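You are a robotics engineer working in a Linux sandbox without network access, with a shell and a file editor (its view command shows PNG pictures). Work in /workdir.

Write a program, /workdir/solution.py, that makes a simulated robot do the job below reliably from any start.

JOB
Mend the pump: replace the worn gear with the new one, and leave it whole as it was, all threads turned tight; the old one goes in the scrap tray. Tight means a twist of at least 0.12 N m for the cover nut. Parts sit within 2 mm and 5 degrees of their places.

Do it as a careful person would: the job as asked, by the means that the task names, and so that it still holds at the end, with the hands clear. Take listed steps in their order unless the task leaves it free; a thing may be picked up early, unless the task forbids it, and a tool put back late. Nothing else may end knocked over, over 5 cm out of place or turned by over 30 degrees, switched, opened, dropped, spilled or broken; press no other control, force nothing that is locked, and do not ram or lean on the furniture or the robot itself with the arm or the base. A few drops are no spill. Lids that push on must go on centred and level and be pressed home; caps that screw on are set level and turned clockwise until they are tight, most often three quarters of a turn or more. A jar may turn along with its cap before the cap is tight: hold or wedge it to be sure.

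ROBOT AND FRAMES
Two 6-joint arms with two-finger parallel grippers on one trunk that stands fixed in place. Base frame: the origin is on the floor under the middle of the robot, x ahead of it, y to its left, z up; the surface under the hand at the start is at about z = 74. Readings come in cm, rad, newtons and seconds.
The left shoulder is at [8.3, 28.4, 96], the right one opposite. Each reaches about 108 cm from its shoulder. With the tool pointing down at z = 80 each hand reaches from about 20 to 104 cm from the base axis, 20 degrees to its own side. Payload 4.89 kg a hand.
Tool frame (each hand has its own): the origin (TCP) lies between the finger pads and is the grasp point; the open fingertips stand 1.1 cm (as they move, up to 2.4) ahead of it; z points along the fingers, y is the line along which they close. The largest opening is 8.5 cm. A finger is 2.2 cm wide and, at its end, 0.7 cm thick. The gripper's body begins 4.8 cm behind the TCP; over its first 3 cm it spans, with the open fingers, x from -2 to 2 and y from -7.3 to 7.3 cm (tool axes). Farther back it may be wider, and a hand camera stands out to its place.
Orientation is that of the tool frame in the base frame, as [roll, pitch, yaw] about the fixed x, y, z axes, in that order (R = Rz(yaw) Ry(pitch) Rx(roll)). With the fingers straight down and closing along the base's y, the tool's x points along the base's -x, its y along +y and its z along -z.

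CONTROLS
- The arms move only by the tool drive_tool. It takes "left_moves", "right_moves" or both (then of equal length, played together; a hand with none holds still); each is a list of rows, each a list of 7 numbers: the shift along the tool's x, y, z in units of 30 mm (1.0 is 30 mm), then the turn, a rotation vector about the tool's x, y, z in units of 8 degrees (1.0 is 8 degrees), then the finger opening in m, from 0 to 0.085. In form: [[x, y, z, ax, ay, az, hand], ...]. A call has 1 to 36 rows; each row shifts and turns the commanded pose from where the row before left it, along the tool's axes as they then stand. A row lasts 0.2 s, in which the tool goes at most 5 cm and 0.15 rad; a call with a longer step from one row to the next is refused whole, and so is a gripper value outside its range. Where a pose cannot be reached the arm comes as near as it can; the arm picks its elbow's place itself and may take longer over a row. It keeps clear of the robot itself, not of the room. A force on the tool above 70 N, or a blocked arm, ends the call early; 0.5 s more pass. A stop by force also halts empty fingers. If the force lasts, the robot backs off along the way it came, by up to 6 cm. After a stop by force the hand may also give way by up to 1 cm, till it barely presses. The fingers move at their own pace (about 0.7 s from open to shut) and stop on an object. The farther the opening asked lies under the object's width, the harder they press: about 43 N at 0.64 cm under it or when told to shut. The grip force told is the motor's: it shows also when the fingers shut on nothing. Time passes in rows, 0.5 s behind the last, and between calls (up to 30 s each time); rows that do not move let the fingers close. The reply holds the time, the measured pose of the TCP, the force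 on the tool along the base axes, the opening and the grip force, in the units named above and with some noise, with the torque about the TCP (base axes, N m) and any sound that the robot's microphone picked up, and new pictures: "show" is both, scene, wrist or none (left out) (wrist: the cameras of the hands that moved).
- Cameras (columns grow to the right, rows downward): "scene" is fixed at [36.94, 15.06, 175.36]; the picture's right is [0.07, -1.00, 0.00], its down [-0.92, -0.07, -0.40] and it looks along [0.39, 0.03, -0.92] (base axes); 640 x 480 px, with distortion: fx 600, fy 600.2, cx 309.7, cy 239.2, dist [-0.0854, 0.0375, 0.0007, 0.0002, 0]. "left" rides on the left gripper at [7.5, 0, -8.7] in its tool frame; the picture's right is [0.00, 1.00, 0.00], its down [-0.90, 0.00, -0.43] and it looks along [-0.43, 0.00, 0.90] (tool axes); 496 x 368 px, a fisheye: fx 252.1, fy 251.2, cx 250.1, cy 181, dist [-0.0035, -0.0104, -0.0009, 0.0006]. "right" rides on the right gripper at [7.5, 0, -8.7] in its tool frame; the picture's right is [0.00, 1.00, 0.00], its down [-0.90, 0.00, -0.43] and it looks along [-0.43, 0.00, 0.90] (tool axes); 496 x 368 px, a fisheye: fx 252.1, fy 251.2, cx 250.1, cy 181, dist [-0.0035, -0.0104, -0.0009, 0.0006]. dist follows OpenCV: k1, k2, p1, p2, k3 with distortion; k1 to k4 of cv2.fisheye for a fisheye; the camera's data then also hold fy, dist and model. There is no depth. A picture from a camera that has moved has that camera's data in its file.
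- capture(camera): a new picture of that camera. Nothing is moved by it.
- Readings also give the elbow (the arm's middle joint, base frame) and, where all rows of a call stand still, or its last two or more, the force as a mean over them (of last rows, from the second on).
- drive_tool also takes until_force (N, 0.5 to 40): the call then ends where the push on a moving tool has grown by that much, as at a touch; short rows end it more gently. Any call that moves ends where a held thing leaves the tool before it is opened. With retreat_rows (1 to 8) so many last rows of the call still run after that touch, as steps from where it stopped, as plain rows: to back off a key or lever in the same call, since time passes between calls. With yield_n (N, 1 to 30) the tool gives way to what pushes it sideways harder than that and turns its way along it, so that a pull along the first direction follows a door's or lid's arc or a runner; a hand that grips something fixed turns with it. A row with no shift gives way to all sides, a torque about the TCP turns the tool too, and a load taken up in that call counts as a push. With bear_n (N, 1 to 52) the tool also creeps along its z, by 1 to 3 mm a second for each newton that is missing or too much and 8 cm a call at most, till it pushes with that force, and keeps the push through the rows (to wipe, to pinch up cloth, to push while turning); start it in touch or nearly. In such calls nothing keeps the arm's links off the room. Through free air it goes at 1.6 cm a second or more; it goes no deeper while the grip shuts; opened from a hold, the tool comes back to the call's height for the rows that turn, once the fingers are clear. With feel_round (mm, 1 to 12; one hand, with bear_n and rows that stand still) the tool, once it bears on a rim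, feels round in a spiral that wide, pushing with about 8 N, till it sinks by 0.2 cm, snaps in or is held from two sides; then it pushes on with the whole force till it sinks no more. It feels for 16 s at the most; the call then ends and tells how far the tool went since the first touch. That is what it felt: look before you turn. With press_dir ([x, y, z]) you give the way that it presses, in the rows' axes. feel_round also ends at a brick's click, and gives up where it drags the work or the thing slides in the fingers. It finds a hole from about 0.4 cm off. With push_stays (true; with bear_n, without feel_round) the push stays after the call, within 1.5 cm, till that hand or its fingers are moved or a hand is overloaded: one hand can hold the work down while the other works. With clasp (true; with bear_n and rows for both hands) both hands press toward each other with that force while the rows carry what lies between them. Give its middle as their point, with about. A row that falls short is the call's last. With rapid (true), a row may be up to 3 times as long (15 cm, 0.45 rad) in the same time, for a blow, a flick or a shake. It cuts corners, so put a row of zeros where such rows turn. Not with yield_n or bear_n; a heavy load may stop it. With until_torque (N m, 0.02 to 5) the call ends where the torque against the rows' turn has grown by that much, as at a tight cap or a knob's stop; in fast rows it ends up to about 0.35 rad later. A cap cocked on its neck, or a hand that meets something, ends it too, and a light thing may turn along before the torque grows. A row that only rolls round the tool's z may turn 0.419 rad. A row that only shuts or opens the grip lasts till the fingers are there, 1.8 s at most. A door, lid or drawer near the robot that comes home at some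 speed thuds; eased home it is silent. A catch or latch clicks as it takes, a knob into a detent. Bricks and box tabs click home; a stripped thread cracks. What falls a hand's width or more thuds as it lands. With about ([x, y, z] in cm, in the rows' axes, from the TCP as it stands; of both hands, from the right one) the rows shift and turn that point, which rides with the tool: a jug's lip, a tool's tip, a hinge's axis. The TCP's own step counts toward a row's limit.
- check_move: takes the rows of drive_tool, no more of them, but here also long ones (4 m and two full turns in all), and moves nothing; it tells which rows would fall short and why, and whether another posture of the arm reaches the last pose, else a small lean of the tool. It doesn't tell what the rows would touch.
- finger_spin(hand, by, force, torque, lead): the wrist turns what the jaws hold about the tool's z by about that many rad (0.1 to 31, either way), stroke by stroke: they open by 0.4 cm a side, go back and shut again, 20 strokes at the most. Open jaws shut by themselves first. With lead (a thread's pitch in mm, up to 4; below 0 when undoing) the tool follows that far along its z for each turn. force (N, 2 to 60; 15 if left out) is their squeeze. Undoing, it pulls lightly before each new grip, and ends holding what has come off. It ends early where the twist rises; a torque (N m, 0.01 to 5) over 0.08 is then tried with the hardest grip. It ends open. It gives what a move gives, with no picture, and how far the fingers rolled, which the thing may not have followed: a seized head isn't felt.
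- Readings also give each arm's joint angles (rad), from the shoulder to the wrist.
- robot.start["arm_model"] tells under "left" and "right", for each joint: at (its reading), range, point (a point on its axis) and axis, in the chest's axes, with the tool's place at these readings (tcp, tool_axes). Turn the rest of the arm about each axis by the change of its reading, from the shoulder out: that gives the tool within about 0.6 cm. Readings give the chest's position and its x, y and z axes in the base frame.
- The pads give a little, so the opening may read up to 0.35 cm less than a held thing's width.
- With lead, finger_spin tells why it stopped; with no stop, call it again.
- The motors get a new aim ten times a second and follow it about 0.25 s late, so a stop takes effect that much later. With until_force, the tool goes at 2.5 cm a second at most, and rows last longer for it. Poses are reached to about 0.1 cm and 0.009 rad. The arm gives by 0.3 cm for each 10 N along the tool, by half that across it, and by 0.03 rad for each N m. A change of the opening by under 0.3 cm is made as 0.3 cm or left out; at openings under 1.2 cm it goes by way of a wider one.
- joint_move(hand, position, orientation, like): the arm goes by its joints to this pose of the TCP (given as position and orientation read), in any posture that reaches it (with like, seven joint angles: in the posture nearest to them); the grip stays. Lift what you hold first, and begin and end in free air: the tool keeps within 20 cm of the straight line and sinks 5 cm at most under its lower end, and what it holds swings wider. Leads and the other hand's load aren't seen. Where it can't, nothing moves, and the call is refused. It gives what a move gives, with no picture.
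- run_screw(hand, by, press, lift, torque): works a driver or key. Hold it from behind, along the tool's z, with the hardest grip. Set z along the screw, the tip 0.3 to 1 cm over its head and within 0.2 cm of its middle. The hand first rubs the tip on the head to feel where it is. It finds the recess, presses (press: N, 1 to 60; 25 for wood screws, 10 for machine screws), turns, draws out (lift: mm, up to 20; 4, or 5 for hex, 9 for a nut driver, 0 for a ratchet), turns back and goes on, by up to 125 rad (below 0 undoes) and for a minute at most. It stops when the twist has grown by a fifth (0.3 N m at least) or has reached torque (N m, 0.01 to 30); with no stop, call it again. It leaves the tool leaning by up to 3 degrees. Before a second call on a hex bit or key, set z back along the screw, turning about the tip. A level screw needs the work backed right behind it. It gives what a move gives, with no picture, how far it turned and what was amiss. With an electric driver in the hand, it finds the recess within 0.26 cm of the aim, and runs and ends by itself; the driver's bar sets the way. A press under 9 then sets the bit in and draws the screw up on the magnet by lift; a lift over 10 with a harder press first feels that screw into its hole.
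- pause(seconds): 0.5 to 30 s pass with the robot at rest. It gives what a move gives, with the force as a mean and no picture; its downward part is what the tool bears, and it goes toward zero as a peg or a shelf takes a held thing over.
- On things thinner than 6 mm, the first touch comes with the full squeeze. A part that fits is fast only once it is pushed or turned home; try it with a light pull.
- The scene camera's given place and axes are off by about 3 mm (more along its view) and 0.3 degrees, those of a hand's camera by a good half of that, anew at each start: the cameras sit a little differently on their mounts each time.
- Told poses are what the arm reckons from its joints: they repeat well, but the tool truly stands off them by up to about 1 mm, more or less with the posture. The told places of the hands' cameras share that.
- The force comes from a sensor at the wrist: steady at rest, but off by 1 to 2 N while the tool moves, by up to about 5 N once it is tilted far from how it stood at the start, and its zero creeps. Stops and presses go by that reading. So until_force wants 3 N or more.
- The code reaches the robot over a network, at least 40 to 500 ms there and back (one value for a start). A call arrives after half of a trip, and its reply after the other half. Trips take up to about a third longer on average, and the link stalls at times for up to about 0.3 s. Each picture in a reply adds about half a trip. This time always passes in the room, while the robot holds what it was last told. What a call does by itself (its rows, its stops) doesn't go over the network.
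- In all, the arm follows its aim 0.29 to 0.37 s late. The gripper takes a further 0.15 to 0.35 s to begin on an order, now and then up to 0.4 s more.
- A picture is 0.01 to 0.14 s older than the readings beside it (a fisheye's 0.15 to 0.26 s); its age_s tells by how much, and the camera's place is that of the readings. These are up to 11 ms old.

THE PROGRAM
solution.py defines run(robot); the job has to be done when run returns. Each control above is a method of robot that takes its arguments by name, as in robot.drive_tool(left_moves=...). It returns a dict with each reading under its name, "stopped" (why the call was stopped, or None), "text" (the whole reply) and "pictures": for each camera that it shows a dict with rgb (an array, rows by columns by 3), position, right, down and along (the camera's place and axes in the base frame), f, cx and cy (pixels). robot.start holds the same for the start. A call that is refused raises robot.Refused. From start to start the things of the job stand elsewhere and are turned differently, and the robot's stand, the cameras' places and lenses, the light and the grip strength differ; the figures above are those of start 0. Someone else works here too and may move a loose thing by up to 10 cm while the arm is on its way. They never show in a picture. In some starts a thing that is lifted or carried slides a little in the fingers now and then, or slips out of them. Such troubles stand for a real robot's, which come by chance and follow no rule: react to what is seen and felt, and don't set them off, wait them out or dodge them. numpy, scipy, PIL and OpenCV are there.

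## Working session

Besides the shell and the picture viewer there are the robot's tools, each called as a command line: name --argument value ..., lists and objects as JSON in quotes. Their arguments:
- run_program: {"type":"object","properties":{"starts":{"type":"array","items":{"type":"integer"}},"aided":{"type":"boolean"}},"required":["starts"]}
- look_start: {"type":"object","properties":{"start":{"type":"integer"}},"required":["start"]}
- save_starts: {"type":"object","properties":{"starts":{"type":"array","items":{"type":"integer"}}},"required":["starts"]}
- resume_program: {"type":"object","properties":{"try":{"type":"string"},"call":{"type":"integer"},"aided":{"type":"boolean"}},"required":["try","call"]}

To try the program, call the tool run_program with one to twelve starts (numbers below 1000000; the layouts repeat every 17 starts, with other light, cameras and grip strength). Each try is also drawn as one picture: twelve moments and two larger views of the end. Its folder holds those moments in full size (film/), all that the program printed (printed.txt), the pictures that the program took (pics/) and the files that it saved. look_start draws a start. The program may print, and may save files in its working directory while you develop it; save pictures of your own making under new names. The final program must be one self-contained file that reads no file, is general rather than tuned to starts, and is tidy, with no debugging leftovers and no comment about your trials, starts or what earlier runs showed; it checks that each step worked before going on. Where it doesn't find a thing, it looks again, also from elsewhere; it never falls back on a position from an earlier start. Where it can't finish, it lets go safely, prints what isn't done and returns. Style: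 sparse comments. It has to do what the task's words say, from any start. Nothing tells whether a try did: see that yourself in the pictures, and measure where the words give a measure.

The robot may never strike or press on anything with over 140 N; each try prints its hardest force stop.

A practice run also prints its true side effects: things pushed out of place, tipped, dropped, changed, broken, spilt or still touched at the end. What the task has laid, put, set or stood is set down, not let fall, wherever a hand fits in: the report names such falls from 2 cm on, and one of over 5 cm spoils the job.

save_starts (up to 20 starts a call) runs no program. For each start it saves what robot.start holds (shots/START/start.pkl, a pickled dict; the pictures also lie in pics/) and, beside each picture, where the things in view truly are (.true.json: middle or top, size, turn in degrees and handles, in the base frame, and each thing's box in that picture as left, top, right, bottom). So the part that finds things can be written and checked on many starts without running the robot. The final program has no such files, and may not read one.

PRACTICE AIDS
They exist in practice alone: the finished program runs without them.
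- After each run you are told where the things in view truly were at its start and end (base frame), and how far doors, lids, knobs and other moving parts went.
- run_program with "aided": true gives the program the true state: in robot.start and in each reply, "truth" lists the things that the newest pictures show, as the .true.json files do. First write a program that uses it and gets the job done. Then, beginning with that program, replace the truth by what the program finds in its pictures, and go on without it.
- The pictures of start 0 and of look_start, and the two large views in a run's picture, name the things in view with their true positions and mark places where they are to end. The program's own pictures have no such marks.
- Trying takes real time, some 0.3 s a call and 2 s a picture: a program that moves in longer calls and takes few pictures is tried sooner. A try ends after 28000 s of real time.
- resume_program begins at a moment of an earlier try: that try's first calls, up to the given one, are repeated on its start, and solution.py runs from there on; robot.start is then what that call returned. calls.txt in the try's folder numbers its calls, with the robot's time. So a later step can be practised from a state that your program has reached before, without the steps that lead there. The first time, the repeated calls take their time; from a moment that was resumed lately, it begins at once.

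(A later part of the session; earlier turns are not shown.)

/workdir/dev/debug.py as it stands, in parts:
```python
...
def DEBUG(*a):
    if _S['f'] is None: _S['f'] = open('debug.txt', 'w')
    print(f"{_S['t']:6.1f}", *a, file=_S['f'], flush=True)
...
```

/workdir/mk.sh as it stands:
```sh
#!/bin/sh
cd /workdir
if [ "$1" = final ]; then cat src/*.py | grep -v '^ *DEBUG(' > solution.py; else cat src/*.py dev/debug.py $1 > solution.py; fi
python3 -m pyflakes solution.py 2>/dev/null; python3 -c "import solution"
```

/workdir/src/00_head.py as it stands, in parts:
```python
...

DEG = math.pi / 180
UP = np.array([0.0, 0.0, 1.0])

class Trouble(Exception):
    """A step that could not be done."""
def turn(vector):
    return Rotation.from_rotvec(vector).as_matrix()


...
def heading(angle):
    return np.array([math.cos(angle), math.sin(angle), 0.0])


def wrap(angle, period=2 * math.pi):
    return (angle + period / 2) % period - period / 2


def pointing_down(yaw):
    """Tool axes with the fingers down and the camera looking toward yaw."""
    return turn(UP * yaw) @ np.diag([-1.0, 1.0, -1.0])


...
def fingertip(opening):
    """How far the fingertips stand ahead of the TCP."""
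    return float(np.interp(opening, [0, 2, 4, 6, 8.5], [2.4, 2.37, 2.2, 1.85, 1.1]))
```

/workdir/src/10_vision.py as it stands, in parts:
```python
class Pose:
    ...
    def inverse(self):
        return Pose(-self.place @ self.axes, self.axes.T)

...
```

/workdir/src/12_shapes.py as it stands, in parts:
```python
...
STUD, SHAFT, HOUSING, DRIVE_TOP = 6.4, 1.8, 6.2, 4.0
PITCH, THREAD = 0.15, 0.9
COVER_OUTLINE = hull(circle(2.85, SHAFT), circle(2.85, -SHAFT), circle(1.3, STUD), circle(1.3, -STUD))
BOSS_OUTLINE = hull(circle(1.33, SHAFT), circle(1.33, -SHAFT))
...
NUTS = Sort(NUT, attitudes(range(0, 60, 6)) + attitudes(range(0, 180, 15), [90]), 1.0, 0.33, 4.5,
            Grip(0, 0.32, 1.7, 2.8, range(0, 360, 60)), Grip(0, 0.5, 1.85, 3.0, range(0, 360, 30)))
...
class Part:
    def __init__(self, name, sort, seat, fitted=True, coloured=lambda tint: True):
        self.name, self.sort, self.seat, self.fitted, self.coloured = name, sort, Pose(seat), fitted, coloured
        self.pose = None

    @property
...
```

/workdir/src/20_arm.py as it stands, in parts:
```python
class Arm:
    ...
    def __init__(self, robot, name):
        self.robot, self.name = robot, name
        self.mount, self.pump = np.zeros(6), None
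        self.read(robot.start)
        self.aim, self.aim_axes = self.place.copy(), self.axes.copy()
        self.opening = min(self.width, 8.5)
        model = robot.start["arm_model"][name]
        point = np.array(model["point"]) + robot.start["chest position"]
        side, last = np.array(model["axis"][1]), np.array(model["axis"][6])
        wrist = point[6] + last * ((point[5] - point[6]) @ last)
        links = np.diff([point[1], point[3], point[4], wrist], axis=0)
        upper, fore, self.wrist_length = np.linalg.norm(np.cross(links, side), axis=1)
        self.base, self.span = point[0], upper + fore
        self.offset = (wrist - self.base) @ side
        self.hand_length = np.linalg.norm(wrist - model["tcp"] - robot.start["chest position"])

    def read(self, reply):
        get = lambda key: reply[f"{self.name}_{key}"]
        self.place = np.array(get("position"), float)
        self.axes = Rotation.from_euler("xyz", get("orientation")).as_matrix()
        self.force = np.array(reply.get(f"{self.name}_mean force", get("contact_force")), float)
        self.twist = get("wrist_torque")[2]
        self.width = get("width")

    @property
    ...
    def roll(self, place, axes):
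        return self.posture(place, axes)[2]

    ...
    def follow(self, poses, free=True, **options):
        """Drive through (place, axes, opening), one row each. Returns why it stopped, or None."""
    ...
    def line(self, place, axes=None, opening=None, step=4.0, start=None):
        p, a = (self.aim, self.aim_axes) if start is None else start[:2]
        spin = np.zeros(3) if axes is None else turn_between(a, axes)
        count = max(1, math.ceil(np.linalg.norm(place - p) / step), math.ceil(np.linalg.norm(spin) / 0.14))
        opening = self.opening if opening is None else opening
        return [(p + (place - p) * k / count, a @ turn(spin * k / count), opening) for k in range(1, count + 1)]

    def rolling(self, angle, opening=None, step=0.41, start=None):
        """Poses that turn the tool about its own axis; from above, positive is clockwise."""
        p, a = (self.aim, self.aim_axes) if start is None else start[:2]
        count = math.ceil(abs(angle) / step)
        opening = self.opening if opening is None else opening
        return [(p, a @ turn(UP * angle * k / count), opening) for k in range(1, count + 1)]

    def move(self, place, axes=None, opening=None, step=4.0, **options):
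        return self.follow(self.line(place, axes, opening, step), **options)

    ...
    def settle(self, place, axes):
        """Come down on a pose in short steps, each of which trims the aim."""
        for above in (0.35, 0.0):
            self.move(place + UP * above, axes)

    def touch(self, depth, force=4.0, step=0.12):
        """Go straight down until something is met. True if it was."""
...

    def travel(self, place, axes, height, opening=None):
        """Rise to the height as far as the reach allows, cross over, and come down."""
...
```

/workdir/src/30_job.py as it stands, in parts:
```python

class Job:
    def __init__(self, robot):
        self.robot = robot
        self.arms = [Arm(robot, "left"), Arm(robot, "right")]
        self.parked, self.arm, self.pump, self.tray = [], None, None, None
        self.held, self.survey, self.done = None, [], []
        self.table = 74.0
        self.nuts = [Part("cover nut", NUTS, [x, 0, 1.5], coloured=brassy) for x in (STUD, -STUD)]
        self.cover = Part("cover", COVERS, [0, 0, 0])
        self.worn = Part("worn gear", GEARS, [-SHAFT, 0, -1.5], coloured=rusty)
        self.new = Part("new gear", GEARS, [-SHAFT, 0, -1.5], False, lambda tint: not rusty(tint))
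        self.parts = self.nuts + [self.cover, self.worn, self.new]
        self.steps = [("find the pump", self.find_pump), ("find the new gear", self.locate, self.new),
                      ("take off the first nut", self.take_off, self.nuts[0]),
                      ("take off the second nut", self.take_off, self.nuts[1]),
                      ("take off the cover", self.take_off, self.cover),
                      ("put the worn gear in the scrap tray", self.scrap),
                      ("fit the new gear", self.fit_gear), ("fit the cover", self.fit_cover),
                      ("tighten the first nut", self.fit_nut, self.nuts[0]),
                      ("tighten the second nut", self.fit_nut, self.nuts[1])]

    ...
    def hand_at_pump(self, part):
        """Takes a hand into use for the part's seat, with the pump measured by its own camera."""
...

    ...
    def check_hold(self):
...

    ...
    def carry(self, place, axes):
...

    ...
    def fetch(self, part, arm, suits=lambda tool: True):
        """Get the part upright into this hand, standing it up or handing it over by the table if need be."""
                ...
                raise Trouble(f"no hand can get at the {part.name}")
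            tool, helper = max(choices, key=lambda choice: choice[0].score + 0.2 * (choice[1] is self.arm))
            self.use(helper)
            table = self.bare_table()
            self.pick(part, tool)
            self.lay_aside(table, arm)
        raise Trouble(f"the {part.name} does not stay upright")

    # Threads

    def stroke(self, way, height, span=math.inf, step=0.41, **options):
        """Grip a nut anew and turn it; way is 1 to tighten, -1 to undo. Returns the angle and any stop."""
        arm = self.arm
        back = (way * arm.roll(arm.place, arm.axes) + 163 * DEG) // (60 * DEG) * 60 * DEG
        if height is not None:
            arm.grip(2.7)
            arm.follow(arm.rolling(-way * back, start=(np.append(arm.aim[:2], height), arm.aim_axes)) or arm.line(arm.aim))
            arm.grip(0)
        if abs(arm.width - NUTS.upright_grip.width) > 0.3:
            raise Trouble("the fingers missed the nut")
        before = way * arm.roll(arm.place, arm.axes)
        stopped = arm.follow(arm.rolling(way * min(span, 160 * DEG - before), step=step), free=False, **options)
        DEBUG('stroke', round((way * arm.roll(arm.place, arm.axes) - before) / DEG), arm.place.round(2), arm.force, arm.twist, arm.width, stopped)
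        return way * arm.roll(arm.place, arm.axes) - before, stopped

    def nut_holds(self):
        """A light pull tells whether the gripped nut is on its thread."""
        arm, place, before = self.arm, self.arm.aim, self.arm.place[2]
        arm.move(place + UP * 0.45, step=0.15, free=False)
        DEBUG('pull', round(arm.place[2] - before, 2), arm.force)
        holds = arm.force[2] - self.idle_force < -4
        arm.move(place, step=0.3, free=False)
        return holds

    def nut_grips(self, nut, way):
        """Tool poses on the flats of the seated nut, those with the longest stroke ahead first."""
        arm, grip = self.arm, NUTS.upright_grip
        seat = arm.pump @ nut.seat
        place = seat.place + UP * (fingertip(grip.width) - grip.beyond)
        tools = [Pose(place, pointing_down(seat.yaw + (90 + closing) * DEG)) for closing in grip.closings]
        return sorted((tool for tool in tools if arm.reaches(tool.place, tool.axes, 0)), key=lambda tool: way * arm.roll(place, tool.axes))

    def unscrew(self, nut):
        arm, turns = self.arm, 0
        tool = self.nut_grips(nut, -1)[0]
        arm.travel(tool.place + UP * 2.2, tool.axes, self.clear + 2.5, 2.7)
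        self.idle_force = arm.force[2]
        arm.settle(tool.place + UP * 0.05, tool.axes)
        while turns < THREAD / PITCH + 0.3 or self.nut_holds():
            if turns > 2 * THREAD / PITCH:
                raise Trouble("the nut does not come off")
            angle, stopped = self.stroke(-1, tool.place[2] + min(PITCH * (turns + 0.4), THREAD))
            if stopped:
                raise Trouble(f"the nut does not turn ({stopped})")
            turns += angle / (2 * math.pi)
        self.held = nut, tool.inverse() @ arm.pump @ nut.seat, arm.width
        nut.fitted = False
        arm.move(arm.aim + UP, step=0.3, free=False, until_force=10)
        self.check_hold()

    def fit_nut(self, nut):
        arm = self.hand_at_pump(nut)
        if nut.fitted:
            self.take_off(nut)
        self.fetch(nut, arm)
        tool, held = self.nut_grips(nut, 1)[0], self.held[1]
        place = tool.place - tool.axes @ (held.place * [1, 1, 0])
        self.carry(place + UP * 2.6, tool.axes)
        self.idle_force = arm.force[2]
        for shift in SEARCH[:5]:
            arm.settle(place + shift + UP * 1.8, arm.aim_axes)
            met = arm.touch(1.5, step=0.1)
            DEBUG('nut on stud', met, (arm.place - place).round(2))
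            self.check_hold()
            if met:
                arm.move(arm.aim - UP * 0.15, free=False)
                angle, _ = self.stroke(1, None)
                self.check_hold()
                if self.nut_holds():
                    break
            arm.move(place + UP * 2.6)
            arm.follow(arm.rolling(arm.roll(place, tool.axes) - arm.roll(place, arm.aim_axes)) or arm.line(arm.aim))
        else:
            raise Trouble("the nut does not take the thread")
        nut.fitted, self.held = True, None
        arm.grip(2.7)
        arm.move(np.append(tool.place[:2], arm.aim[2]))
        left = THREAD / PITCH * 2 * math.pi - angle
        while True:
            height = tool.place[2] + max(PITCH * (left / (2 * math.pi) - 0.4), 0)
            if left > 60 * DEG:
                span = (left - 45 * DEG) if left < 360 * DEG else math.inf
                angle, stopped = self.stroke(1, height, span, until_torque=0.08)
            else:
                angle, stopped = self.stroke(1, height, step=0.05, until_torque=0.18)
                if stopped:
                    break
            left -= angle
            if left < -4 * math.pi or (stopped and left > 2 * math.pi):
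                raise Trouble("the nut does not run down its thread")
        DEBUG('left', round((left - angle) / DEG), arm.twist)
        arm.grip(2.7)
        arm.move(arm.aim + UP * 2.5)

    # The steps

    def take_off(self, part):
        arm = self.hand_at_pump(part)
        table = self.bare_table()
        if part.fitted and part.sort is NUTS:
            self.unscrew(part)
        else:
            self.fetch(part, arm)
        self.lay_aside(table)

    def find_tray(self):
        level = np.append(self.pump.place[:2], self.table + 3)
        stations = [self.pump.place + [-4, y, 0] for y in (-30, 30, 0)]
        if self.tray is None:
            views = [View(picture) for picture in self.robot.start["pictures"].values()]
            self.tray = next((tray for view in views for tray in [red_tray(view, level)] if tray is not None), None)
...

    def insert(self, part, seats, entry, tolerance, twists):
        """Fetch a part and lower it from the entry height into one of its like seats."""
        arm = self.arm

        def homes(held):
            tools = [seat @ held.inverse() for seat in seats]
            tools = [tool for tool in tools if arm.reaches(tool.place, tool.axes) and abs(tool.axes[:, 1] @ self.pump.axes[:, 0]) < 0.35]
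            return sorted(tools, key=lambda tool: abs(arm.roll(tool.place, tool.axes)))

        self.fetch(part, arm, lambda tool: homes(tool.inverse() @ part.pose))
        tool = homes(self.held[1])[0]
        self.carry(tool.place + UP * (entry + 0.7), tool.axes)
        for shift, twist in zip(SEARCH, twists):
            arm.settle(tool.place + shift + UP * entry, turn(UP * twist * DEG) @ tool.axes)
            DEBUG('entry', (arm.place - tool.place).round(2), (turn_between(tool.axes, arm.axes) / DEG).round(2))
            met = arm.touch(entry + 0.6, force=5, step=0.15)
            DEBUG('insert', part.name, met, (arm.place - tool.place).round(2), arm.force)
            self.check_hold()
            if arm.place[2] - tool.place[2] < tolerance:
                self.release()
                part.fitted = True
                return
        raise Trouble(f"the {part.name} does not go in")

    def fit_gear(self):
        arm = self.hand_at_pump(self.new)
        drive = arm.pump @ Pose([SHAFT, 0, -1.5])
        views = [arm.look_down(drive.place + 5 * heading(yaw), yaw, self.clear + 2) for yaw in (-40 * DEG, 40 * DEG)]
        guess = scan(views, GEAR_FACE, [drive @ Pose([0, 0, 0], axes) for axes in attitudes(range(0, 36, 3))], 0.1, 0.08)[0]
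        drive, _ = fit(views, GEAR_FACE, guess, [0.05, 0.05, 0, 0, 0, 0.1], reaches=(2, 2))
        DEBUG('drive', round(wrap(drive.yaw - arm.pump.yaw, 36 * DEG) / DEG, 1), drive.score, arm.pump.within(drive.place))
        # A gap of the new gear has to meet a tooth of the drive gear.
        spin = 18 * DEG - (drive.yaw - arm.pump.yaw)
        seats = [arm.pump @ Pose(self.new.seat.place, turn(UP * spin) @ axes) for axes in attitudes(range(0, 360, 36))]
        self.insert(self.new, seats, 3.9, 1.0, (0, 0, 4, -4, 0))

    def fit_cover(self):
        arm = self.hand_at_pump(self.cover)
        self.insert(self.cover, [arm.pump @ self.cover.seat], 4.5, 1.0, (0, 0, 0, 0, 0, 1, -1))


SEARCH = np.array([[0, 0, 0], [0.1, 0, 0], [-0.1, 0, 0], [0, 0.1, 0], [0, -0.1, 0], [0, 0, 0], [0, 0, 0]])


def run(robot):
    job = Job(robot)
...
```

```bash
cd /workdir && cut -c1-200 runs/016_start3/debug.txt; ls runs/016_start3; head -c 1500 runs/016_start3/calls.txt
```

```text
   0.0 STEP find the pump
   0.0 pump guess [58.3 20.  80.2] 0.5625643730163574
  17.6 pump close [58.7 20.2 80.2] 0.8275750875473022
  28.5 seen pump [58.53 20.01 80.09] 0.7681760787963867
  37.4 pump left [58.53 20.01 80.26] 89.9 0.7994973659515381 [-0.12  0.19 -0.14  0.    0.    0.  ]
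  37.4 nut seat [6.39 0.01 1.54] -0.1 0.4896364212036133
  37.4 nut seat [-6.37  0.01  1.53] -0.2 0.4335509240627289
  37.4 STEP find the new gear
  37.4 leads [(array([43. , 17.9, 76.8]), np.float64(0.85)), (array([87. , 41.7, 76.8]), np.float64(0.55)), (array([84.4, 51.8, 76.8]), np.float64(0.33)), (array([52.6, -0.2, 76.8]), np.float64(0.33))
  48.0 recognise new gear True 0.59 [43.55 18.03 76.7 ] 0 5.8 [array([0.25, 0.24, 0.22], dtype=float32), array([0.49, 0.46, 0.42], dtype=float32)]
  48.0 STEP take off the first nut
  66.7 stroke 277 [58.52 26.4  83.96] [-2.1 -2.   2.7] -0.03 1.68 None
  77.0 stroke 300 [58.57 26.39 84.02] [-1.1 -4.1  2.3] -0.02 1.68 None
  87.5 stroke 300 [58.58 26.37 84.2 ] [-1.6 -2.5  2.4] -0.02 1.68 None
  97.5 stroke 300 [58.58 26.36 84.34] [-0.9 -2.1  2.6] -0.03 1.68 None
 107.5 stroke 300 [58.56 26.38 84.47] [-1.1 -0.5  2.3] -0.02 1.68 None
 117.5 stroke 300 [58.53 26.39 84.6 ] [-1.9 -2.3  3. ] -0.02 1.68 None
 127.7 stroke 300 [58.51 26.4  84.74] [-0.4  0.1  3.2] -0.03 1.68 None
 137.6 stroke 300 [58.58 26.4  84.77] [ 0.2 -0.5  0.3] 0.0 1.68 None
 139.3 pull 0.39 [-0.2  0.2 -0.2]
 142.2 lay cover nut 0 [42.03 33.01 74.06] -150 0
 150.6 set down True [ 0.05 -0.02  0.04]
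 153.5 STEP take off the second nut
 171.4 stroke 265 [58.51 13.6  83.97] [-0.1  0.2  2.8] -0.02 1.68 None
 181.5 stroke 300 [58.53 13.6  84.18] [-0.5  1.   5.3] -0.02 1.68 None
 192.1 stroke 300 [58.55 13.57 84.17] [-0.9  0.5  5.4] -0.03 1.68 None
 203.2 stroke 301 [58.54 13.55 84.28] [-0.7  0.4  5. ] -0.02 1.68 None
 213.7 stroke 300 [58.53 13.6  84.37] [-0.4  0.4  2.4] -0.02 1.68 None
 215.2 PRINT Could not take off the second nut yet: row 1 steps farther than a row can; nothing moved.
 217.8 STEP take off the second nut
 237.1 stroke 265 [58.55 13.56 84.02] [-1.3 -1.8  3. ] -0.02 1.96 None
 247.5 stroke 300 [58.52 13.57 84.08] [-2.2 -1.8  2.6] -0.03 1.92 None
 257.7 stroke 300 [58.55 13.57 84.2 ] [ 1.9 -1.6  2.7] 0.0 1.96 None
 268.1 stroke 300 [58.56 13.6  84.27] [-0.3  0.2  0.1] -0.01 1.96 None
 277.9 stroke 300 [58.52 13.63 84.38] [0.1 0.2 0.4] -0.01 1.96 None
 287.8 stroke 300 [58.52 13.61 84.43] [ 0.6 -0.2  0.1] 0.0 1.96 None
 297.9 stroke 300 [58.51 13.61 84.64] [0.7 0.  0.2] -0.02 1.96 None
 307.9 stroke 300 [58.48 13.61 84.72] [0.3 0.2 0.2] -0.01 1.96 None
 309.6 pull 0.38 [ 0.  -0.1 -0.1]
 312.5 lay cover nut 0 [43.53  6.01 74.06] -120 0
 320.6 set down True [ 0.07  0.03 -0.01]
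 323.5 STEP take off the cover
 336.1 gripped cover 2.68 [0.01 0.07 0.07] [ 0.66 -0.41  0.65]
 339.2 lay cover 0 [34.53 -2.99 74.06] 0 0
 347.2 set down True [ 0.06 -0.05 -0.  ]
 350.4 STEP put the worn gear in the scrap tray
 354.9 tray [ 58.53 -13.59]
 362.6 gripped worn gear 1.4 [ 0.03  0.01 -0.02] [0.32 0.27 0.9 ]
 369.7 red 0.8976157082748948
 376.8 set down True [ 0.1  -0.05  0.01]
 382.7 tray [ 58.38 -13.59]
 382.7 STEP fit the new gear
 388.4 drive 0.2 0.7285908460617065 [ 1.8 -0.  -1.5]
 392.9 recognise new gear True 0.59 [43.55 18.03 76.74] 0 5.7 [array([0.44, 0.41, 0.37], dtype=float32), array([0.21, 0.19, 0.18], dtype=float32)]
 396.7 before grip 0.59 0.59
 401.0 gripped new gear 1.4 [ 0.02 -0.01  0.  ] [ 0.44 -0.12  0.79]
 408.6 entry [ 0.06 -0.08  3.86] [-0.11 -0.06 -0.06]
 411.6 insert new gear True [-0.   -0.07  2.55] [ 0.4 -0.3 -2.4]
 413.7 entry [0.09 0.02 3.88] [-0.11 -0.06 -0.06]
 416.8 insert new gear True [ 0.02 -0.01  2.57] [-0.2 -0.5 -1.8]
 418.9 entry [-0.12 -0.06  3.87] [-0.1  -0.1  -4.18]
 425.5 insert new gear True [-0.05 -0.03 -0.04] [ 0.6 -0.4 -1.5]
 428.4 STEP fit the cover
 433.5 recognise cover True 0.94 [34.65 -3.04 73.96] 0 89.6 [array([0.39, 0.38, 0.36], dtype=float32), array([0.69, 0.66, 0.64], dtype=float32)]
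 438.6 before grip 0.84 0.94
 443.5 gripped cover 2.68 [-0.    0.03  0.03] [ 0.28 -0.14  1.68]
 451.4 entry [-0.06 -0.01  4.48] [ 0.06  0.   -0.08]
 458.9 insert cover True [ 0.    0.03 -0.11] [ 0.5 -0.3 -0.7]
 461.8 STEP tighten the first nut
 466.8 recognise cover nut True 0.62 [42.22 33.02 74.55] 0 37.8 [array([0.77, 0.61, 0.19], dtype=float32), array([ 0.35,  0.19, -0.21], dtype=float32)]
 469.9 before grip 0.69 0.62
 474.4 gripped cover nut 1.68 [0.04 0.06 0.01] [ 0.55 -0.02  0.72]
 485.2 nut on stud True [-0.06  0.03  0.92]
 489.8 stroke 283 [58.44 26.4  84.63] [-2.4 -1.9  2.1] 0.01 1.68 None
 491.4 pull 0.0 [-1.  -2.4 -8.7]
 506.4 stroke 300 [58.49 26.41 84.39] [ 0.6 -0.1 -2.2] -0.01 1.68 None
 518.0 stroke 300 [58.51 26.42 84.29] [ 0.5 -0.3 -1.4] -0.01 1.68 None
 530.5 stroke 300 [58.53 26.42 84.2 ] [ 1.2 -0.7 -1.9] -0.03 1.68 None
 542.7 stroke 300 [58.56 26.43 84.01] [ 0.2 -0.3 -1.8] -0.02 1.68 None
 554.9 stroke 300 [58.53 26.4  83.93] [ 0.7 -1.1 -1.6] 0.0 1.68 None
 566.6 stroke 300 [58.54 26.4  83.79] [ 0.6 -0.6 -1.6] -0.02 1.68 None
 575.1 stroke 34 [58.5  26.39 83.78] [-0.3 -2.5  0.9] 0.02 1.68 None
 584.2 STOP stopped in row 20 (left hand): the torque grew by the amount asked; the commanded pose is now the measured one
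 584.2 stroke 55 [58.52 26.44 83.76] [0.2 0.  1.1] -0.16 1.68 stopped in row 20 (left hand): the torque grew by the amount asked; the commanded pose is now the measured one
 584.2 left -11 -0.16
 586.8 STEP tighten the second nut
 591.5 recognise cover nut True 0.69 [43.65  6.07 74.58] 0 17.6 [array([0.67, 0.5 , 0.07], dtype=float32), array([ 0.24,  0.08, -0.31], dtype=float32)]
 594.3 before grip 0.74 0.69
 598.7 gripped cover nut 1.68 [ 0.06  0.02 -0.  ] [0.58 0.17 0.72]
 609.2 nut on stud True [-0.02  0.01  0.95]
 613.7 stroke 295 [58.44 13.59 84.65] [-0.6 -2.3  0.8] 0.02 1.68 None
 615.4 pull 0.0 [ 2.  -4.4 -8. ]
 630.5 stroke 300 [58.53 13.6  84.46] [ 0.5 -0.2 -1.9] -0.01 1.68 None
 643.7 stroke 300 [58.53 13.61 84.3 ] [ 0.6 -0.5 -2.5] -0.01 1.68 None
 655.5 stroke 300 [58.5  13.6  84.17] [ 0.1 -0.4 -1.9] -0.02 1.68 None
 667.6 stroke 300 [58.51 13.63 84.04] [ 0.9 -0.2 -2. ] -0.01 1.68 None
 679.4 stroke 300 [58.48 13.63 83.91] [ 0.5 -0.4 -2.2] -0.02 1.68 None
 691.2 stroke 300 [58.49 13.61 83.78] [ 0.7 -0.1 -2.8] -0.01 1.68 None
 699.7 stroke 19 [58.5  13.6  83.81] [0.1 0.1 0.2] 0.01 1.68 None
 708.7 STOP stopped in row 20 (left hand): the torque grew by the amount asked; the commanded pose is now the measured one
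 708.7 stroke 55 [58.48 13.6  83.79] [0.8 0.1 0.3] -0.16 1.68 stopped in row 20 (left hand): the torque grew by the amount asked; the commanded pose is now the measured one
 708.7 left -10 -0.16
 715.1 PRINT The pump is mended.
calls.txt
debug.txt
film
film.png
pics
printed.txt
snap_000_left_t18.pkl
snap_001_left_t20.pkl
snap_002_left_t22.pkl
snap_003_left_t24.pkl
snap_004_left_t26.pkl
snap_005_left_t28.pkl
snap_006_left_t46.pkl
snap_007_left_t48.pkl
snap_008_left_t53.pkl
snap_009_left_t157.pkl
snap_010_left_t222.pkl
snap_011_left_t327.pkl
snap_012_left_t355.pkl
snap_013_left_t370.pkl
snap_014_left_t383.pkl
snap_015_left_t386.pkl
snap_016_left_t388.pkl
snap_017_left_t391.pkl
snap_018_left_t393.pkl
snap_019_left_t397.pkl
snap_020_left_t432.pkl
snap_021_left_t434.pkl
snap_022_left_t439.pkl
snap_023_left_t465.pkl
snap_024_left_t467.pkl
snap_025_left_t470.pkl
snap_026_left_t590.pkl
snap_027_left_t592.pkl
snap_028_left_t594.pkl
solution.py
1 14.4 s drive_tool
2 17.6 s drive_tool
3 17.9 s capture
4 19.6 s drive_tool
5 19.9 s capture
6 21.6 s drive_tool
7 21.9 s capture
8 23.9 s drive_tool
9 24.1 s capture
10 26.1 s drive_tool
11 26.4 s capture
12 28.5 s drive_tool
13 28.8 s capture
14 33.4 s drive_tool
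15 36.3 s drive_tool
16 37.4 s drive_tool
17 39.0 s capture
18 46.0 s drive_tool
19 46.2 s capture
20 48.0 s drive_tool
21 48.2 s capture
22 52.9 s drive_tool
23 53.1 s capture
24 57.6 s drive_tool
25 58.6 s drive_tool
26 59.7 s drive_tool
27 60.8 s drive_tool
28 61.9 s drive_tool
29 63.5 s drive_tool
30 66.7 s drive_tool
31 68.6 s drive_tool
32 72.1 s drive_tool
33 73.5 s drive_tool
34 77.0 s drive_tool
35 78.9 s drive_tool
36 82.4 s drive_tool
37 84.0 s drive_tool
38 87.5 s drive_tool
39 89.0 s drive_tool
40 92.5 s drive_tool
41 94.0 s drive_tool
42 97.5 s drive_tool
43 98.9 s drive_tool
44 102.4 s drive_tool
45 103.9 s drive_tool
46 107.5 s drive_tool
47 108.9 s drive_tool
48 112.4 s drive_tool
49 114.0 s drive_tool
50 117.5 s drive_tool
51 119.0 s drive_tool
52 122.5 s drive_tool
53 124.2 s drive_tool
54 127.7 s drive_tool
55 129.2 s drive_tool
56 132.7 s drive_tool
57 134.1 s drive_tool
58 137.6 s drive_tool
59 139.3 s drive_tool
60 140.6 s drive_tool
61 142.2 s drive_tool
62 146.8 s drive_tool
63 150.6 s drive_tool
64 152.1 s drive_tool
65 153.5 s drive_tool
66 156.8 s drive_tool
67 157.0 s capture
68 161.8 s drive_tool
69 162.9 s drive_tool
70 163.9 s drive_tool
71 165.0 s drive_tool
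72 166.5 s drive_tool
7
```

```bash
cd /workdir && cp -r src src_v1 && python3 - <<'EOF'
import re
p='src/30_job.py'; s=open(p).read()
a=s.index("    # Threads"); b=s.index("    # The steps")
s=s[:a]+'''    # Threads

    def nut_grip(self, nut, way):
        """The tool pose on the nut's flats with the longest stroke ahead; way is 1 to tighten, -1 to undo."""
        arm, grip = self.arm, NUTS.upright_grip
        seat = arm.pump @ nut.seat
        rise = np.clip(PITCH * (nut.undone / TURN - 0.4 * way), 0, THREAD - 0.1)
        place = seat.place + UP * (rise + fingertip(grip.width) - grip.beyond)
        tools = [Pose(place, pointing_down(seat.yaw + nut.undone + (90 + closing) * DEG)) for closing in grip.closings]
        return min((tool for tool in tools if abs(arm.roll(place, tool.axes)) < 163 * DEG), key=lambda tool: way * arm.roll(place, tool.axes))

    def grip_nut(self, nut, way):
        arm, tool = self.arm, self.nut_grip(nut, way)
        if np.linalg.norm(arm.place - tool.place) > 1.5:
            arm.travel(tool.place + UP * 2.2, tool.axes, self.clear + 2.5, 2.7)
            arm.settle(tool.place, tool.axes)
        else:
            poses = arm.line(arm.aim, opening=2.7) + arm.line(tool.place, opening=2.7)
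            arm.follow(poses + arm.rolling(arm.roll(arm.aim, tool.axes) - arm.roll(arm.aim, arm.aim_axes), 2.7, start=poses[-1]))
        arm.zero()
        arm.grip(0)
        if abs(arm.width - NUTS.upright_grip.width) > 0.35:
            raise Trouble("the fingers missed the nut")

    def turn_nut(self, nut, way, span=TURN, step=0.41, **options):
        """Turn the gripped nut by the span or as far as the wrist goes. Returns why it stopped, or None."""
        arm = self.arm
        before = arm.roll(arm.place, arm.axes)
        stopped = arm.follow(arm.rolling(way * min(span, 160 * DEG - way * before), step=step), free=False, **options)
        nut.undone -= arm.roll(arm.place, arm.axes) - before
        DEBUG('turn', round(nut.undone / DEG), arm.place.round(2), arm.force, round(arm.twist, 3), arm.width, 'STOP' * bool(stopped))
        return stopped

    def nut_holds(self):
        """A light pull tells whether the gripped nut is on its thread."""
        arm, place = self.arm, self.arm.aim
        arm.move(place + UP * 0.45, step=0.15, free=False)
        holds = arm.force[2] < -4
        DEBUG('pull', round(arm.place[2] - place[2], 2), arm.force)
        arm.move(place, step=0.3, free=False)
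        return holds

    def unscrew(self, nut):
        arm = self.arm
        while True:
            self.grip_nut(nut, -1)
            if self.turn_nut(nut, -1):
                raise Trouble("the nut does not turn")
            if nut.undone > THREAD_ANGLE + 0.3 * TURN and not self.nut_holds():
                break
            if nut.undone > 2 * THREAD_ANGLE:
                raise Trouble("the nut does not come off")
        loose = arm.pump @ nut.seat @ Pose(UP * THREAD, turn(UP * nut.undone))
        self.held, nut.fitted = (nut, arm.tool.inverse() @ loose, arm.width), False
        arm.move(arm.aim + UP, step=0.3, free=False, until_force=10)
        self.check_hold()

    def start_nut(self, nut):
        """Fetch a nut, set it on its stud and turn it until it has taken the thread."""
        arm = self.arm
        self.fetch(nut, arm)
        nut.undone = THREAD_ANGLE
        tool = self.nut_grip(nut, 1)
        place = tool.place - tool.axes @ (self.held[1].place * [1, 1, 0])
        self.carry(place + UP * 1.9, tool.axes)
        for shift in SEARCH:
            arm.settle(place + shift + UP * 1.1, tool.axes)
            arm.zero()
            met = arm.touch(1.4, step=0.1)
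            DEBUG('nut on stud', met, (arm.place - place).round(2))
            self.check_hold()
            if met:
                arm.move(arm.aim - UP * 0.15, free=False)
                self.turn_nut(nut, 1)
                self.check_hold()
                if self.nut_holds():
                    nut.fitted, self.held = True, None
                    return
            nut.undone = THREAD_ANGLE
            arm.move(place + UP * 1.9)
            arm.follow(arm.rolling(arm.roll(place, tool.axes) - arm.roll(place, arm.aim_axes)))
        raise Trouble("the nut does not take the thread")

    def tighten(self, nut):
        """Run the nut down until it drags, then creep on until the twist, read at rest, is well over tight."""
        arm = self.hand_at_pump(nut)
        if not nut.fitted:
            self.start_nut(nut)
        while nut.undone > -2 * TURN:
            self.grip_nut(nut, 1)
            if nut.undone > 200 * DEG and not self.turn_nut(nut, 1, nut.undone - 60 * DEG, until_torque=0.08):
                continue
            if not self.turn_nut(nut, 1, max(nut.undone - 40 * DEG, 1 * DEG), until_torque=0.08):
                self.turn_nut(nut, 1, step=0.06, until_torque=0.07)
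            while arm.twist < 1.6 * TIGHT and arm.roll(arm.place, arm.axes) < 158 * DEG:
                self.turn_nut(nut, 1, (1 if arm.twist > TIGHT else 3) * DEG)
            if arm.twist >= 1.6 * TIGHT:
                break
        twist = arm.twist
        arm.grip(2.7)
        arm.move(arm.aim + UP * 2.5)
        if twist < TIGHT or nut.undone > TURN:
            raise Trouble("the nut does not run down its thread")

'''+s[b:]
s=s.replace("self.fit_nut,","self.tighten,")
s=s.replace('''

SEARCH = np.array([[0, 0, 0], [0.1, 0, 0], [-0.1, 0, 0], [0, 0.1, 0], [0, -0.1, 0], [0, 0, 0], [0, 0, 0]])
''','')
s=s.replace("class Job:",'''SEARCH = [np.zeros(3)] + [0.11 * heading(angle * DEG) for angle in (0, 180, 60, 240, 120, 300)]


class Job:''')
s=s.replace("for shift, twist in zip(SEARCH, twists):","for shift, twist in [(shift, 0) for shift in SEARCH] + [(shift, way * twist) for shift in SEARCH[:3] for way in (1, -1)]:")
s=s.replace("def insert(self, part, seats, entry, tolerance, twists)","def insert(self, part, seats, entry, tolerance, twist)")
s=s.replace("3.9, 1.0, (0, 0, 4, -4, 0))","4.2, 1.8, 6)").replace("4.5, 1.0, (0, 0, 0, 0, 0, 1, -1))","4.8, 1.0, 1.5)")
open(p,'w').write(s)
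p='src/20_arm.py'; s=open(p).read()
s=s.replace('''        self.mount, self.pump = np.zeros(6), None
''','''        self.mount, self.pump = np.zeros(6), None
        self.idle_force, self.idle_twist = np.zeros(3), 0.0
''')
s=s.replace('''        self.force = np.array(reply.get(f"{self.name}_mean force", get("contact_force")), float)
        self.twist = get("wrist_torque")[2]
        self.width = get("width")
''','''        self.force = np.array(get("contact_force")) - self.idle_force
        self.twist = get("wrist_torque")[2] - self.idle_twist
        self.width = get("width")

    def zero(self):
        """Count force and twist from their present readings."""
        self.idle_force, self.idle_twist = self.idle_force + self.force, self.idle_twist + self.twist
        self.force, self.twist = np.zeros(3), 0.0
''')
open(p,'w').write(s)
p='src/12_shapes.py'; s=open(p).read()
s=s.replace("PITCH, THREAD = 0.15, 0.9\n","PITCH, THREAD, TIGHT = 0.15, 0.9, 0.12\nTHREAD_ANGLE = TURN * THREAD / PITCH\n")
s=s.replace("        self.pose = None\n","        self.pose, self.undone = None, 0.0\n")
open(p,'w').write(s)
p='src/00_head.py'; s=open(p).read()
s=s.replace("DEG = math.pi / 180\n","DEG, TURN = math.pi / 180, 2 * math.pi\n").replace("period=2 * math.pi","period=TURN")
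open(p,'w').write(s)
EOF
grep -n "mean force" -r dev/*.py | head; ./mk.sh
```

```text
(no output)
```

run_program --starts '[5,4]' --aided true

```text
start 5: the program ran to its end; ended at 785 s after 343 calls; force stops 0; side effects: none; picture: runs/017_start5/film.png
truly, at the start (base frame, cm): long drive gear middle [58.5, 21.8, 80.1], turned -90.0 degrees; new gear middle [45.4, 11.6, 76.2], turned 40.0 degrees; pump cover middle [58.5, 20.0, 81.2], turned -90.0 degrees; cover nut middle [58.5, 26.4, 81.7], turned -90.0 degrees; cover nut middle [58.5, 13.6, 81.7], turned -90.0 degrees; worn gear middle [58.5, 18.2, 79.1], turned -72.0 degrees; scrap tray top [58.5, -13.5, 74.4], turned -90.0 degrees; scrap tray middle [58.5, -13.5, 75.5], turned -90.0 degrees; wooden gear block middle [49.7, 1.6, 75.1], turned -83.0 degrees; steel parts tray middle [59.0, 46.5, 74.7], turned -90.0 degrees; leaflet middle [81.9, 26.7, 87.3], turned -84.0 degrees
truly, at the end (base frame, cm): long drive gear middle [58.5, 21.8, 80.1], turned -90.0 degrees; new gear middle [58.5, 18.2, 79.1], turned -144.0 degrees; pump cover middle [58.5, 20.0, 81.2], turned -90.0 degrees; cover nut middle [58.5, 26.4, 81.7], turned 76.0 degrees; cover nut middle [58.5, 13.6, 81.7], turned -160.0 degrees; worn gear middle [58.7, -13.5, 77.5], turned -36.0 degrees; scrap tray top [58.5, -13.5, 74.4], turned -90.0 degrees; steel parts tray middle [59.0, 46.5, 74.7], turned -90.0 degrees; scrap tray middle [58.5, -13.5, 75.5], turned -90.0 degrees
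Could not take off the cover yet: the left hand did not get to its place (stopped in row 15 (left hand): the held thing left the tool; the commanded pose is now the measured one).
Could not take off the cover yet: there is no room for the cover.
Could not tighten the second nut yet: the left hand did not get to its place (stopped in row 8 (left hand): the held thing left the tool; the commanded pose is now the measured one).
The pump is mended.

start 4: the program ran to its end; ended at 648 s after 243 calls; force stops 0; side effects: none; picture: runs/017_start4/film.png
truly, at the start (base frame, cm): long drive gear middle [88.5, -8.2, 80.1], turned -90.0 degrees; new gear middle [75.7, -10.3, 77.1], turned 150.0 degrees; pump cover middle [88.5, -10.0, 81.2], turned -90.0 degrees; cover nut middle [88.5, -3.6, 81.7], turned -90.0 degrees; cover nut middle [88.5, -16.4, 81.7], turned -90.0 degrees; worn gear middle [88.5, -11.8, 79.1], turned -72.0 degrees; scrap tray top [88.5, -43.5, 74.4], turned -90.0 degrees; scrap tray middle [88.5, -43.5, 75.5], turned -90.0 degrees; wooden gear block middle [88.5, -29.0, 75.1], turned -90.0 degrees
truly, at the end (base frame, cm): long drive gear middle [88.5, -8.2, 80.1], turned -90.0 degrees; new gear middle [88.5, -11.8, 79.1], turned -145.0 degrees; pump cover middle [88.6, -10.0, 81.2], turned -90.0 degrees; cover nut middle [88.5, -3.6, 81.7], turned 136.0 degrees; cover nut middle [88.5, -16.4, 81.7], turned 139.0 degrees; worn gear middle [88.3, -43.6, 77.5], turned -107.0 degrees; scrap tray top [88.5, -43.5, 74.4], turned -90.0 degrees
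The pump is mended.
```

```bash
cd /workdir; cut -c1-170 runs/017_start5/debug.txt | grep -v "turn [0-9]\{3,\}"
```

```text
   0.0 STEP find the pump
   0.0 pump guess [58.6 20.  80.2] 0.5634292960166931
   9.3 pump close [58.6 20.2 80.2] 0.8368325233459473
  20.1 seen pump [58.58 20.02 80.5 ] 0.7866685390472412
  29.1 pump left [58.58 20.02 80.26] 90.03 0.8104392290115356 [-0.06  0.04  0.43 -0.    0.    0.  ]
  29.1 nut seat [6.37 0.02 1.57] -0.7 0.5081145167350769
  29.1 nut seat [-6.37  0.01  1.53] 0.1 0.45922139286994934
  29.1 STEP find the new gear
  29.1 leads [(array([45.8, 10.2, 76.8]), np.float64(0.62)), (array([45.8, 13.9, 76.8]), np.float64(0.54)), (array([88.1, 14. , 76.8]), np.float64(0.44)), (array([74.4,  
  37.3 recognise new gear True 0.42 [45.61 11.24 76.42] 126 -100.3 [array([0.14, 0.1 , 0.07], dtype=float32), array([0.27, 0.27, 0.26], dtype=float32)]
  37.3 STEP take off the first nut
 121.5 pull 0.45 [-0.6 -0.2  0.2]
 124.4 lay cover nut 0 [43.58 27.02 74.06] -135 0
 132.5 set down True [-0.01 -0.03  0.  ]
 135.7 STEP take off the second nut
 218.7 pull 0.43 [ 0.1  0.  -1.3]
 221.7 lay cover nut 0 [37.58 18.02 74.06] -45 0
 229.5 set down True [-0.02 -0.08 -0.14]
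 232.4 STEP take off the cover
 245.8 gripped cover 2.7 [ 0.01  0.06 -0.05] [-0.5 -0.2 -0.8]
 248.9 lay cover 0 [37.58 39.02 74.06] 0 0
 253.0 STOP stopped in row 15 (left hand): the held thing left the tool; the commanded pose is now the measured one
 253.0 PRINT Could not take off the cover yet: the left hand did not get to its place (stopped in row 15 (left hand): the held thing left the tool; the commanded pose is 
 256.2 STEP take off the cover
 265.7 recognise cover True 0.96 [38.13 39.02 73.9 ] 0 89.3 [array([0.44, 0.41, 0.39], dtype=float32), array([0.62, 0.6 , 0.58], dtype=float32)]
 269.9 before grip 0.89 0.96
 275.1 gripped cover 2.7 [ 0.05  0.02 -0.01] [-0.1  0.   0.1]
 276.8 PRINT Could not take off the cover yet: there is no room for the cover.
 281.8 lay cover 0 [37.58 39.02 74.06] 0 0
 289.3 set down True [ 0.05  0.12 -0.12]
 295.9 STEP take off the cover
 306.1 recognise cover True 0.95 [37.77 39.08 73.97] 0 0.0 [array([0.57, 0.55, 0.53], dtype=float32), array([0.44, 0.41, 0.4 ], dtype=float32)]
 310.0 before grip 0.88 0.95
 315.2 gripped cover 2.7 [ 0.04 -0.02 -0.04] [ 1.2  0.3 -1. ]
 316.9 lay cover 0 [31.58 -2.98 74.06] 0 0
 326.0 set down True [ 0.07  0.06 -0.06]
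 328.9 STEP put the worn gear in the scrap tray
 333.1 tray [ 58.73 -13.43]
 340.6 gripped worn gear 1.41 [-0.02  0.01  0.02] [ 0.6 -1.  -0.5]
 348.0 red 0.8969866853538893
 355.1 set down True [-0.01 -0.05 -0.  ]
 361.2 tray [ 58.73 -13.43]
 361.2 STEP fit the new gear
 367.1 drive 0.2 0.715526819229126 [ 1.8  -0.01 -1.5 ]
 371.7 recognise new gear True 0.43 [45.65 11.28 76.28] 126 -99.9 [array([0.2 , 0.2 , 0.19], dtype=float32), array([0.3 , 0.31, 0.31], dtype=float32)]
 380.9 before grip 0.59 0.43
 386.1 gripped new gear 4.29 [ 0.   -0.01 -0.04] [ 0.8 -0.2 -0.8]
 387.8 lay new gear 90 [33.08 27.02 74.06] 150 35
 396.8 set down True [ 0.03 -0.   -0.15]
 405.2 recognise new gear True 0.48 [33.22 27.   75.83] 93 -3.7 [array([0.38, 0.38, 0.39], dtype=float32), array([0.1 , 0.07, 0.07], dtype=float32)]
 414.4 before grip 0.49 0.48
 419.4 gripped new gear 4.26 [ 0.   -0.01 -0.03] [ 0.3 -0.2 -0.7]
 421.0 lay new gear 43 [39.08 39.02 74.06] 15 47
 429.7 set down True [ 0.09 -0.03 -0.22]
 438.4 recognise new gear True 0.41 [39.25 39.22 76.22] 40 -65.6 [array([0.19, 0.17, 0.14], dtype=float32), array([-0.05, -0.07, -0.08], dtype=float32)]
 448.8 before grip 0.43 0.41
 454.0 gripped new gear 4.29 [-0.02  0.03 -0.06] [ 1.1 -0.4  0.2]
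 455.7 lay new gear 0 [36.08 27.02 74.06] 165 40
 465.2 set down True [-0.02  0.07 -0.07]
 473.3 recognise new gear True 0.58 [36.06 26.77 76.76] 0 21.7 [array([0.25, 0.23, 0.23], dtype=float32), array([0.28, 0.24, 0.24], dtype=float32)]
 477.0 before grip 0.59 0.58
 481.4 gripped new gear 1.37 [-0.    0.04 -0.03] [ 0.8 -0.4 -0.5]
 489.9 entry [0.02 0.05 4.19] [ 0.   -0.06  0.02]
 494.8 insert new gear True [-0.01 -0.02  1.6 ] [ 0.7 -0.6 -3.1]
 497.9 STEP fit the cover
 503.1 recognise cover True 0.96 [31.68 -2.95 73.91] 0 180.0 [array([0.46, 0.44, 0.42], dtype=float32), array([0.57, 0.56, 0.54], dtype=float32)]
 506.7 before grip 0.88 0.96
 511.1 gripped cover 2.7 [ 0.07 -0.04  0.03] [-0.7 -0.1  0.3]
 519.2 entry [ 0.01 -0.05  4.86] [ 0.    0.23 -0.08]
 522.1 insert cover True [0.03 0.   3.65] [-0.3 -0.5 -1.9]
 524.3 entry [ 0.08 -0.05  4.87] [ 0.01 -0.   -0.14]
 527.3 insert cover True [0.07 0.01 3.66] [ 0.8 -0.9 -2.4]
 529.5 entry [-0.08  0.03  4.85] [ 0.24 -0.4   0.32]
 537.4 insert cover True [-0.06  0.08 -0.12] [-0.3 -0.3 -1.9]
 540.4 STEP tighten the first nut
 545.2 recognise cover nut True 0.69 [43.71 27.   74.55] 0 52.8 [array([0.67, 0.51, 0.1 ], dtype=float32), array([ 0.37,  0.21, -0.2 ], dtype=float32)]
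 548.7 before grip 0.73 0.69
 553.1 gripped cover nut 1.67 [ 0.   -0.03  0.  ] [ 0.5 -0.6 -0.4]
 564.1 nut on stud True [-0.06  0.01  0.13]
 570.1 pull 0.04 [  0.7  -0.6 -11.8]
 628.9 turn 79 [58.57 26.46 83.78] [-0.2 -0.2  0.1] 0.05 1.67 
 636.1 turn 40 [58.51 26.37 83.81] [-1.   0.2 -0.7] 0.01 1.67 
 639.8 STOP stopped in row 15 (left hand): the torque grew by the amount asked; the commanded pose is now the measured one
 639.8 turn -3 [58.49 26.4  83.8 ] [-0.3  0.9 -0.7] -0.1 1.67 STOP
 641.0 turn -6 [58.49 26.4  83.8 ] [ 0.2  0.8 -0.9] 0.13 1.67 
 642.1 turn -7 [58.49 26.4  83.8 ] [ 0.4  0.5 -1.1] 0.12 1.67 
 643.1 turn -8 [58.49 26.4  83.8 ] [ 0.   0.4 -0.9] 0.13 1.67 
 644.2 turn -9 [58.49 26.4  83.8 ] [ 0.4 -0.1 -1.1] 0.17 1.67 
 645.3 turn -10 [58.49 26.4  83.8 ] [ 0.5  0.8 -0.7] 0.16 1.67 
 646.4 turn -11 [58.49 26.4  83.8 ] [ 0.7  0.5 -0.8] 0.19 1.67 
 647.4 turn -12 [58.49 26.41 83.8 ] [-0.1  0.6 -1.4] 0.17 1.67 
 648.5 turn -13 [58.49 26.41 83.8 ] [-0.3  0.  -0.6] 0.15 1.67 
 649.6 turn -14 [58.48 26.41 83.8 ] [ 0.1 -0.4 -0.6] 0.2 1.71 
 652.0 STEP tighten the second nut
 656.6 recognise cover nut True 0.7 [37.65 17.89 74.59] 0 10.2 [array([0.66, 0.49, 0.06], dtype=float32), array([ 0.38,  0.21, -0.22], dtype=float32)]
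 659.6 before grip 0.74 0.7
 664.0 gripped cover nut 1.67 [-0.01 -0.02  0.09] [-0.1  0.2 -0.4]
 668.0 STOP stopped in row 8 (left hand): the held thing left the tool; the commanded pose is now the measured one
 668.0 PRINT Could not tighten the second nut yet: the left hand did not get to its place (stopped in row 8 (left hand): the held thing left the tool; the commanded pose 
 670.7 STEP tighten the second nut
 675.0 recognise cover nut True 0.68 [37.64 17.87 74.61] 0 46.9 [array([0.63, 0.46, 0.04], dtype=float32), array([ 0.4 ,  0.21, -0.23], dtype=float32)]
 678.1 before grip 0.73 0.68
 682.5 gripped cover nut 1.67 [-0.03 -0.01 -0.04] [ 0.   0.1 -0.7]
 694.0 nut on stud True [-0.06  0.    0.09]
 700.2 pull 0.03 [  0.3  -0.5 -11.9]
 760.7 turn 65 [58.59 13.65 83.81] [-1.   2.8  0.5] 0.02 1.71 
 767.8 turn 40 [58.54 13.56 83.78] [-3.6 -1.3  1. ] 0.02 1.67 
 771.7 STOP stopped in row 14 (left hand): the torque grew by the amount asked; the commanded pose is now the measured one
 771.7 turn -1 [58.49 13.56 83.77] [-0.8 -0.3  0.3] -0.04 1.67 STOP
 772.8 turn -4 [58.49 13.56 83.76] [ 0.2 -0.1  0.8] 0.13 1.67 
 773.9 turn -5 [58.49 13.56 83.76] [ 1.  -0.5  1. ] 0.09 1.67 
 775.0 turn -7 [58.48 13.56 83.76] [-1.1 -0.2  1.4] 0.15 1.67 
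 776.0 turn -9 [58.48 13.56 83.76] [ 0.7 -0.3  0.7] 0.17 1.67 
 777.1 turn -9 [58.48 13.56 83.76] [-0.1  0.1  1.2] 0.16 1.67 
 778.2 turn -10 [58.48 13.56 83.76] [-0.7  0.5  1.8] 0.24 1.71 
 784.6 PRINT The pump is mended.
```

View /workdir/runs/017_start5/film.png

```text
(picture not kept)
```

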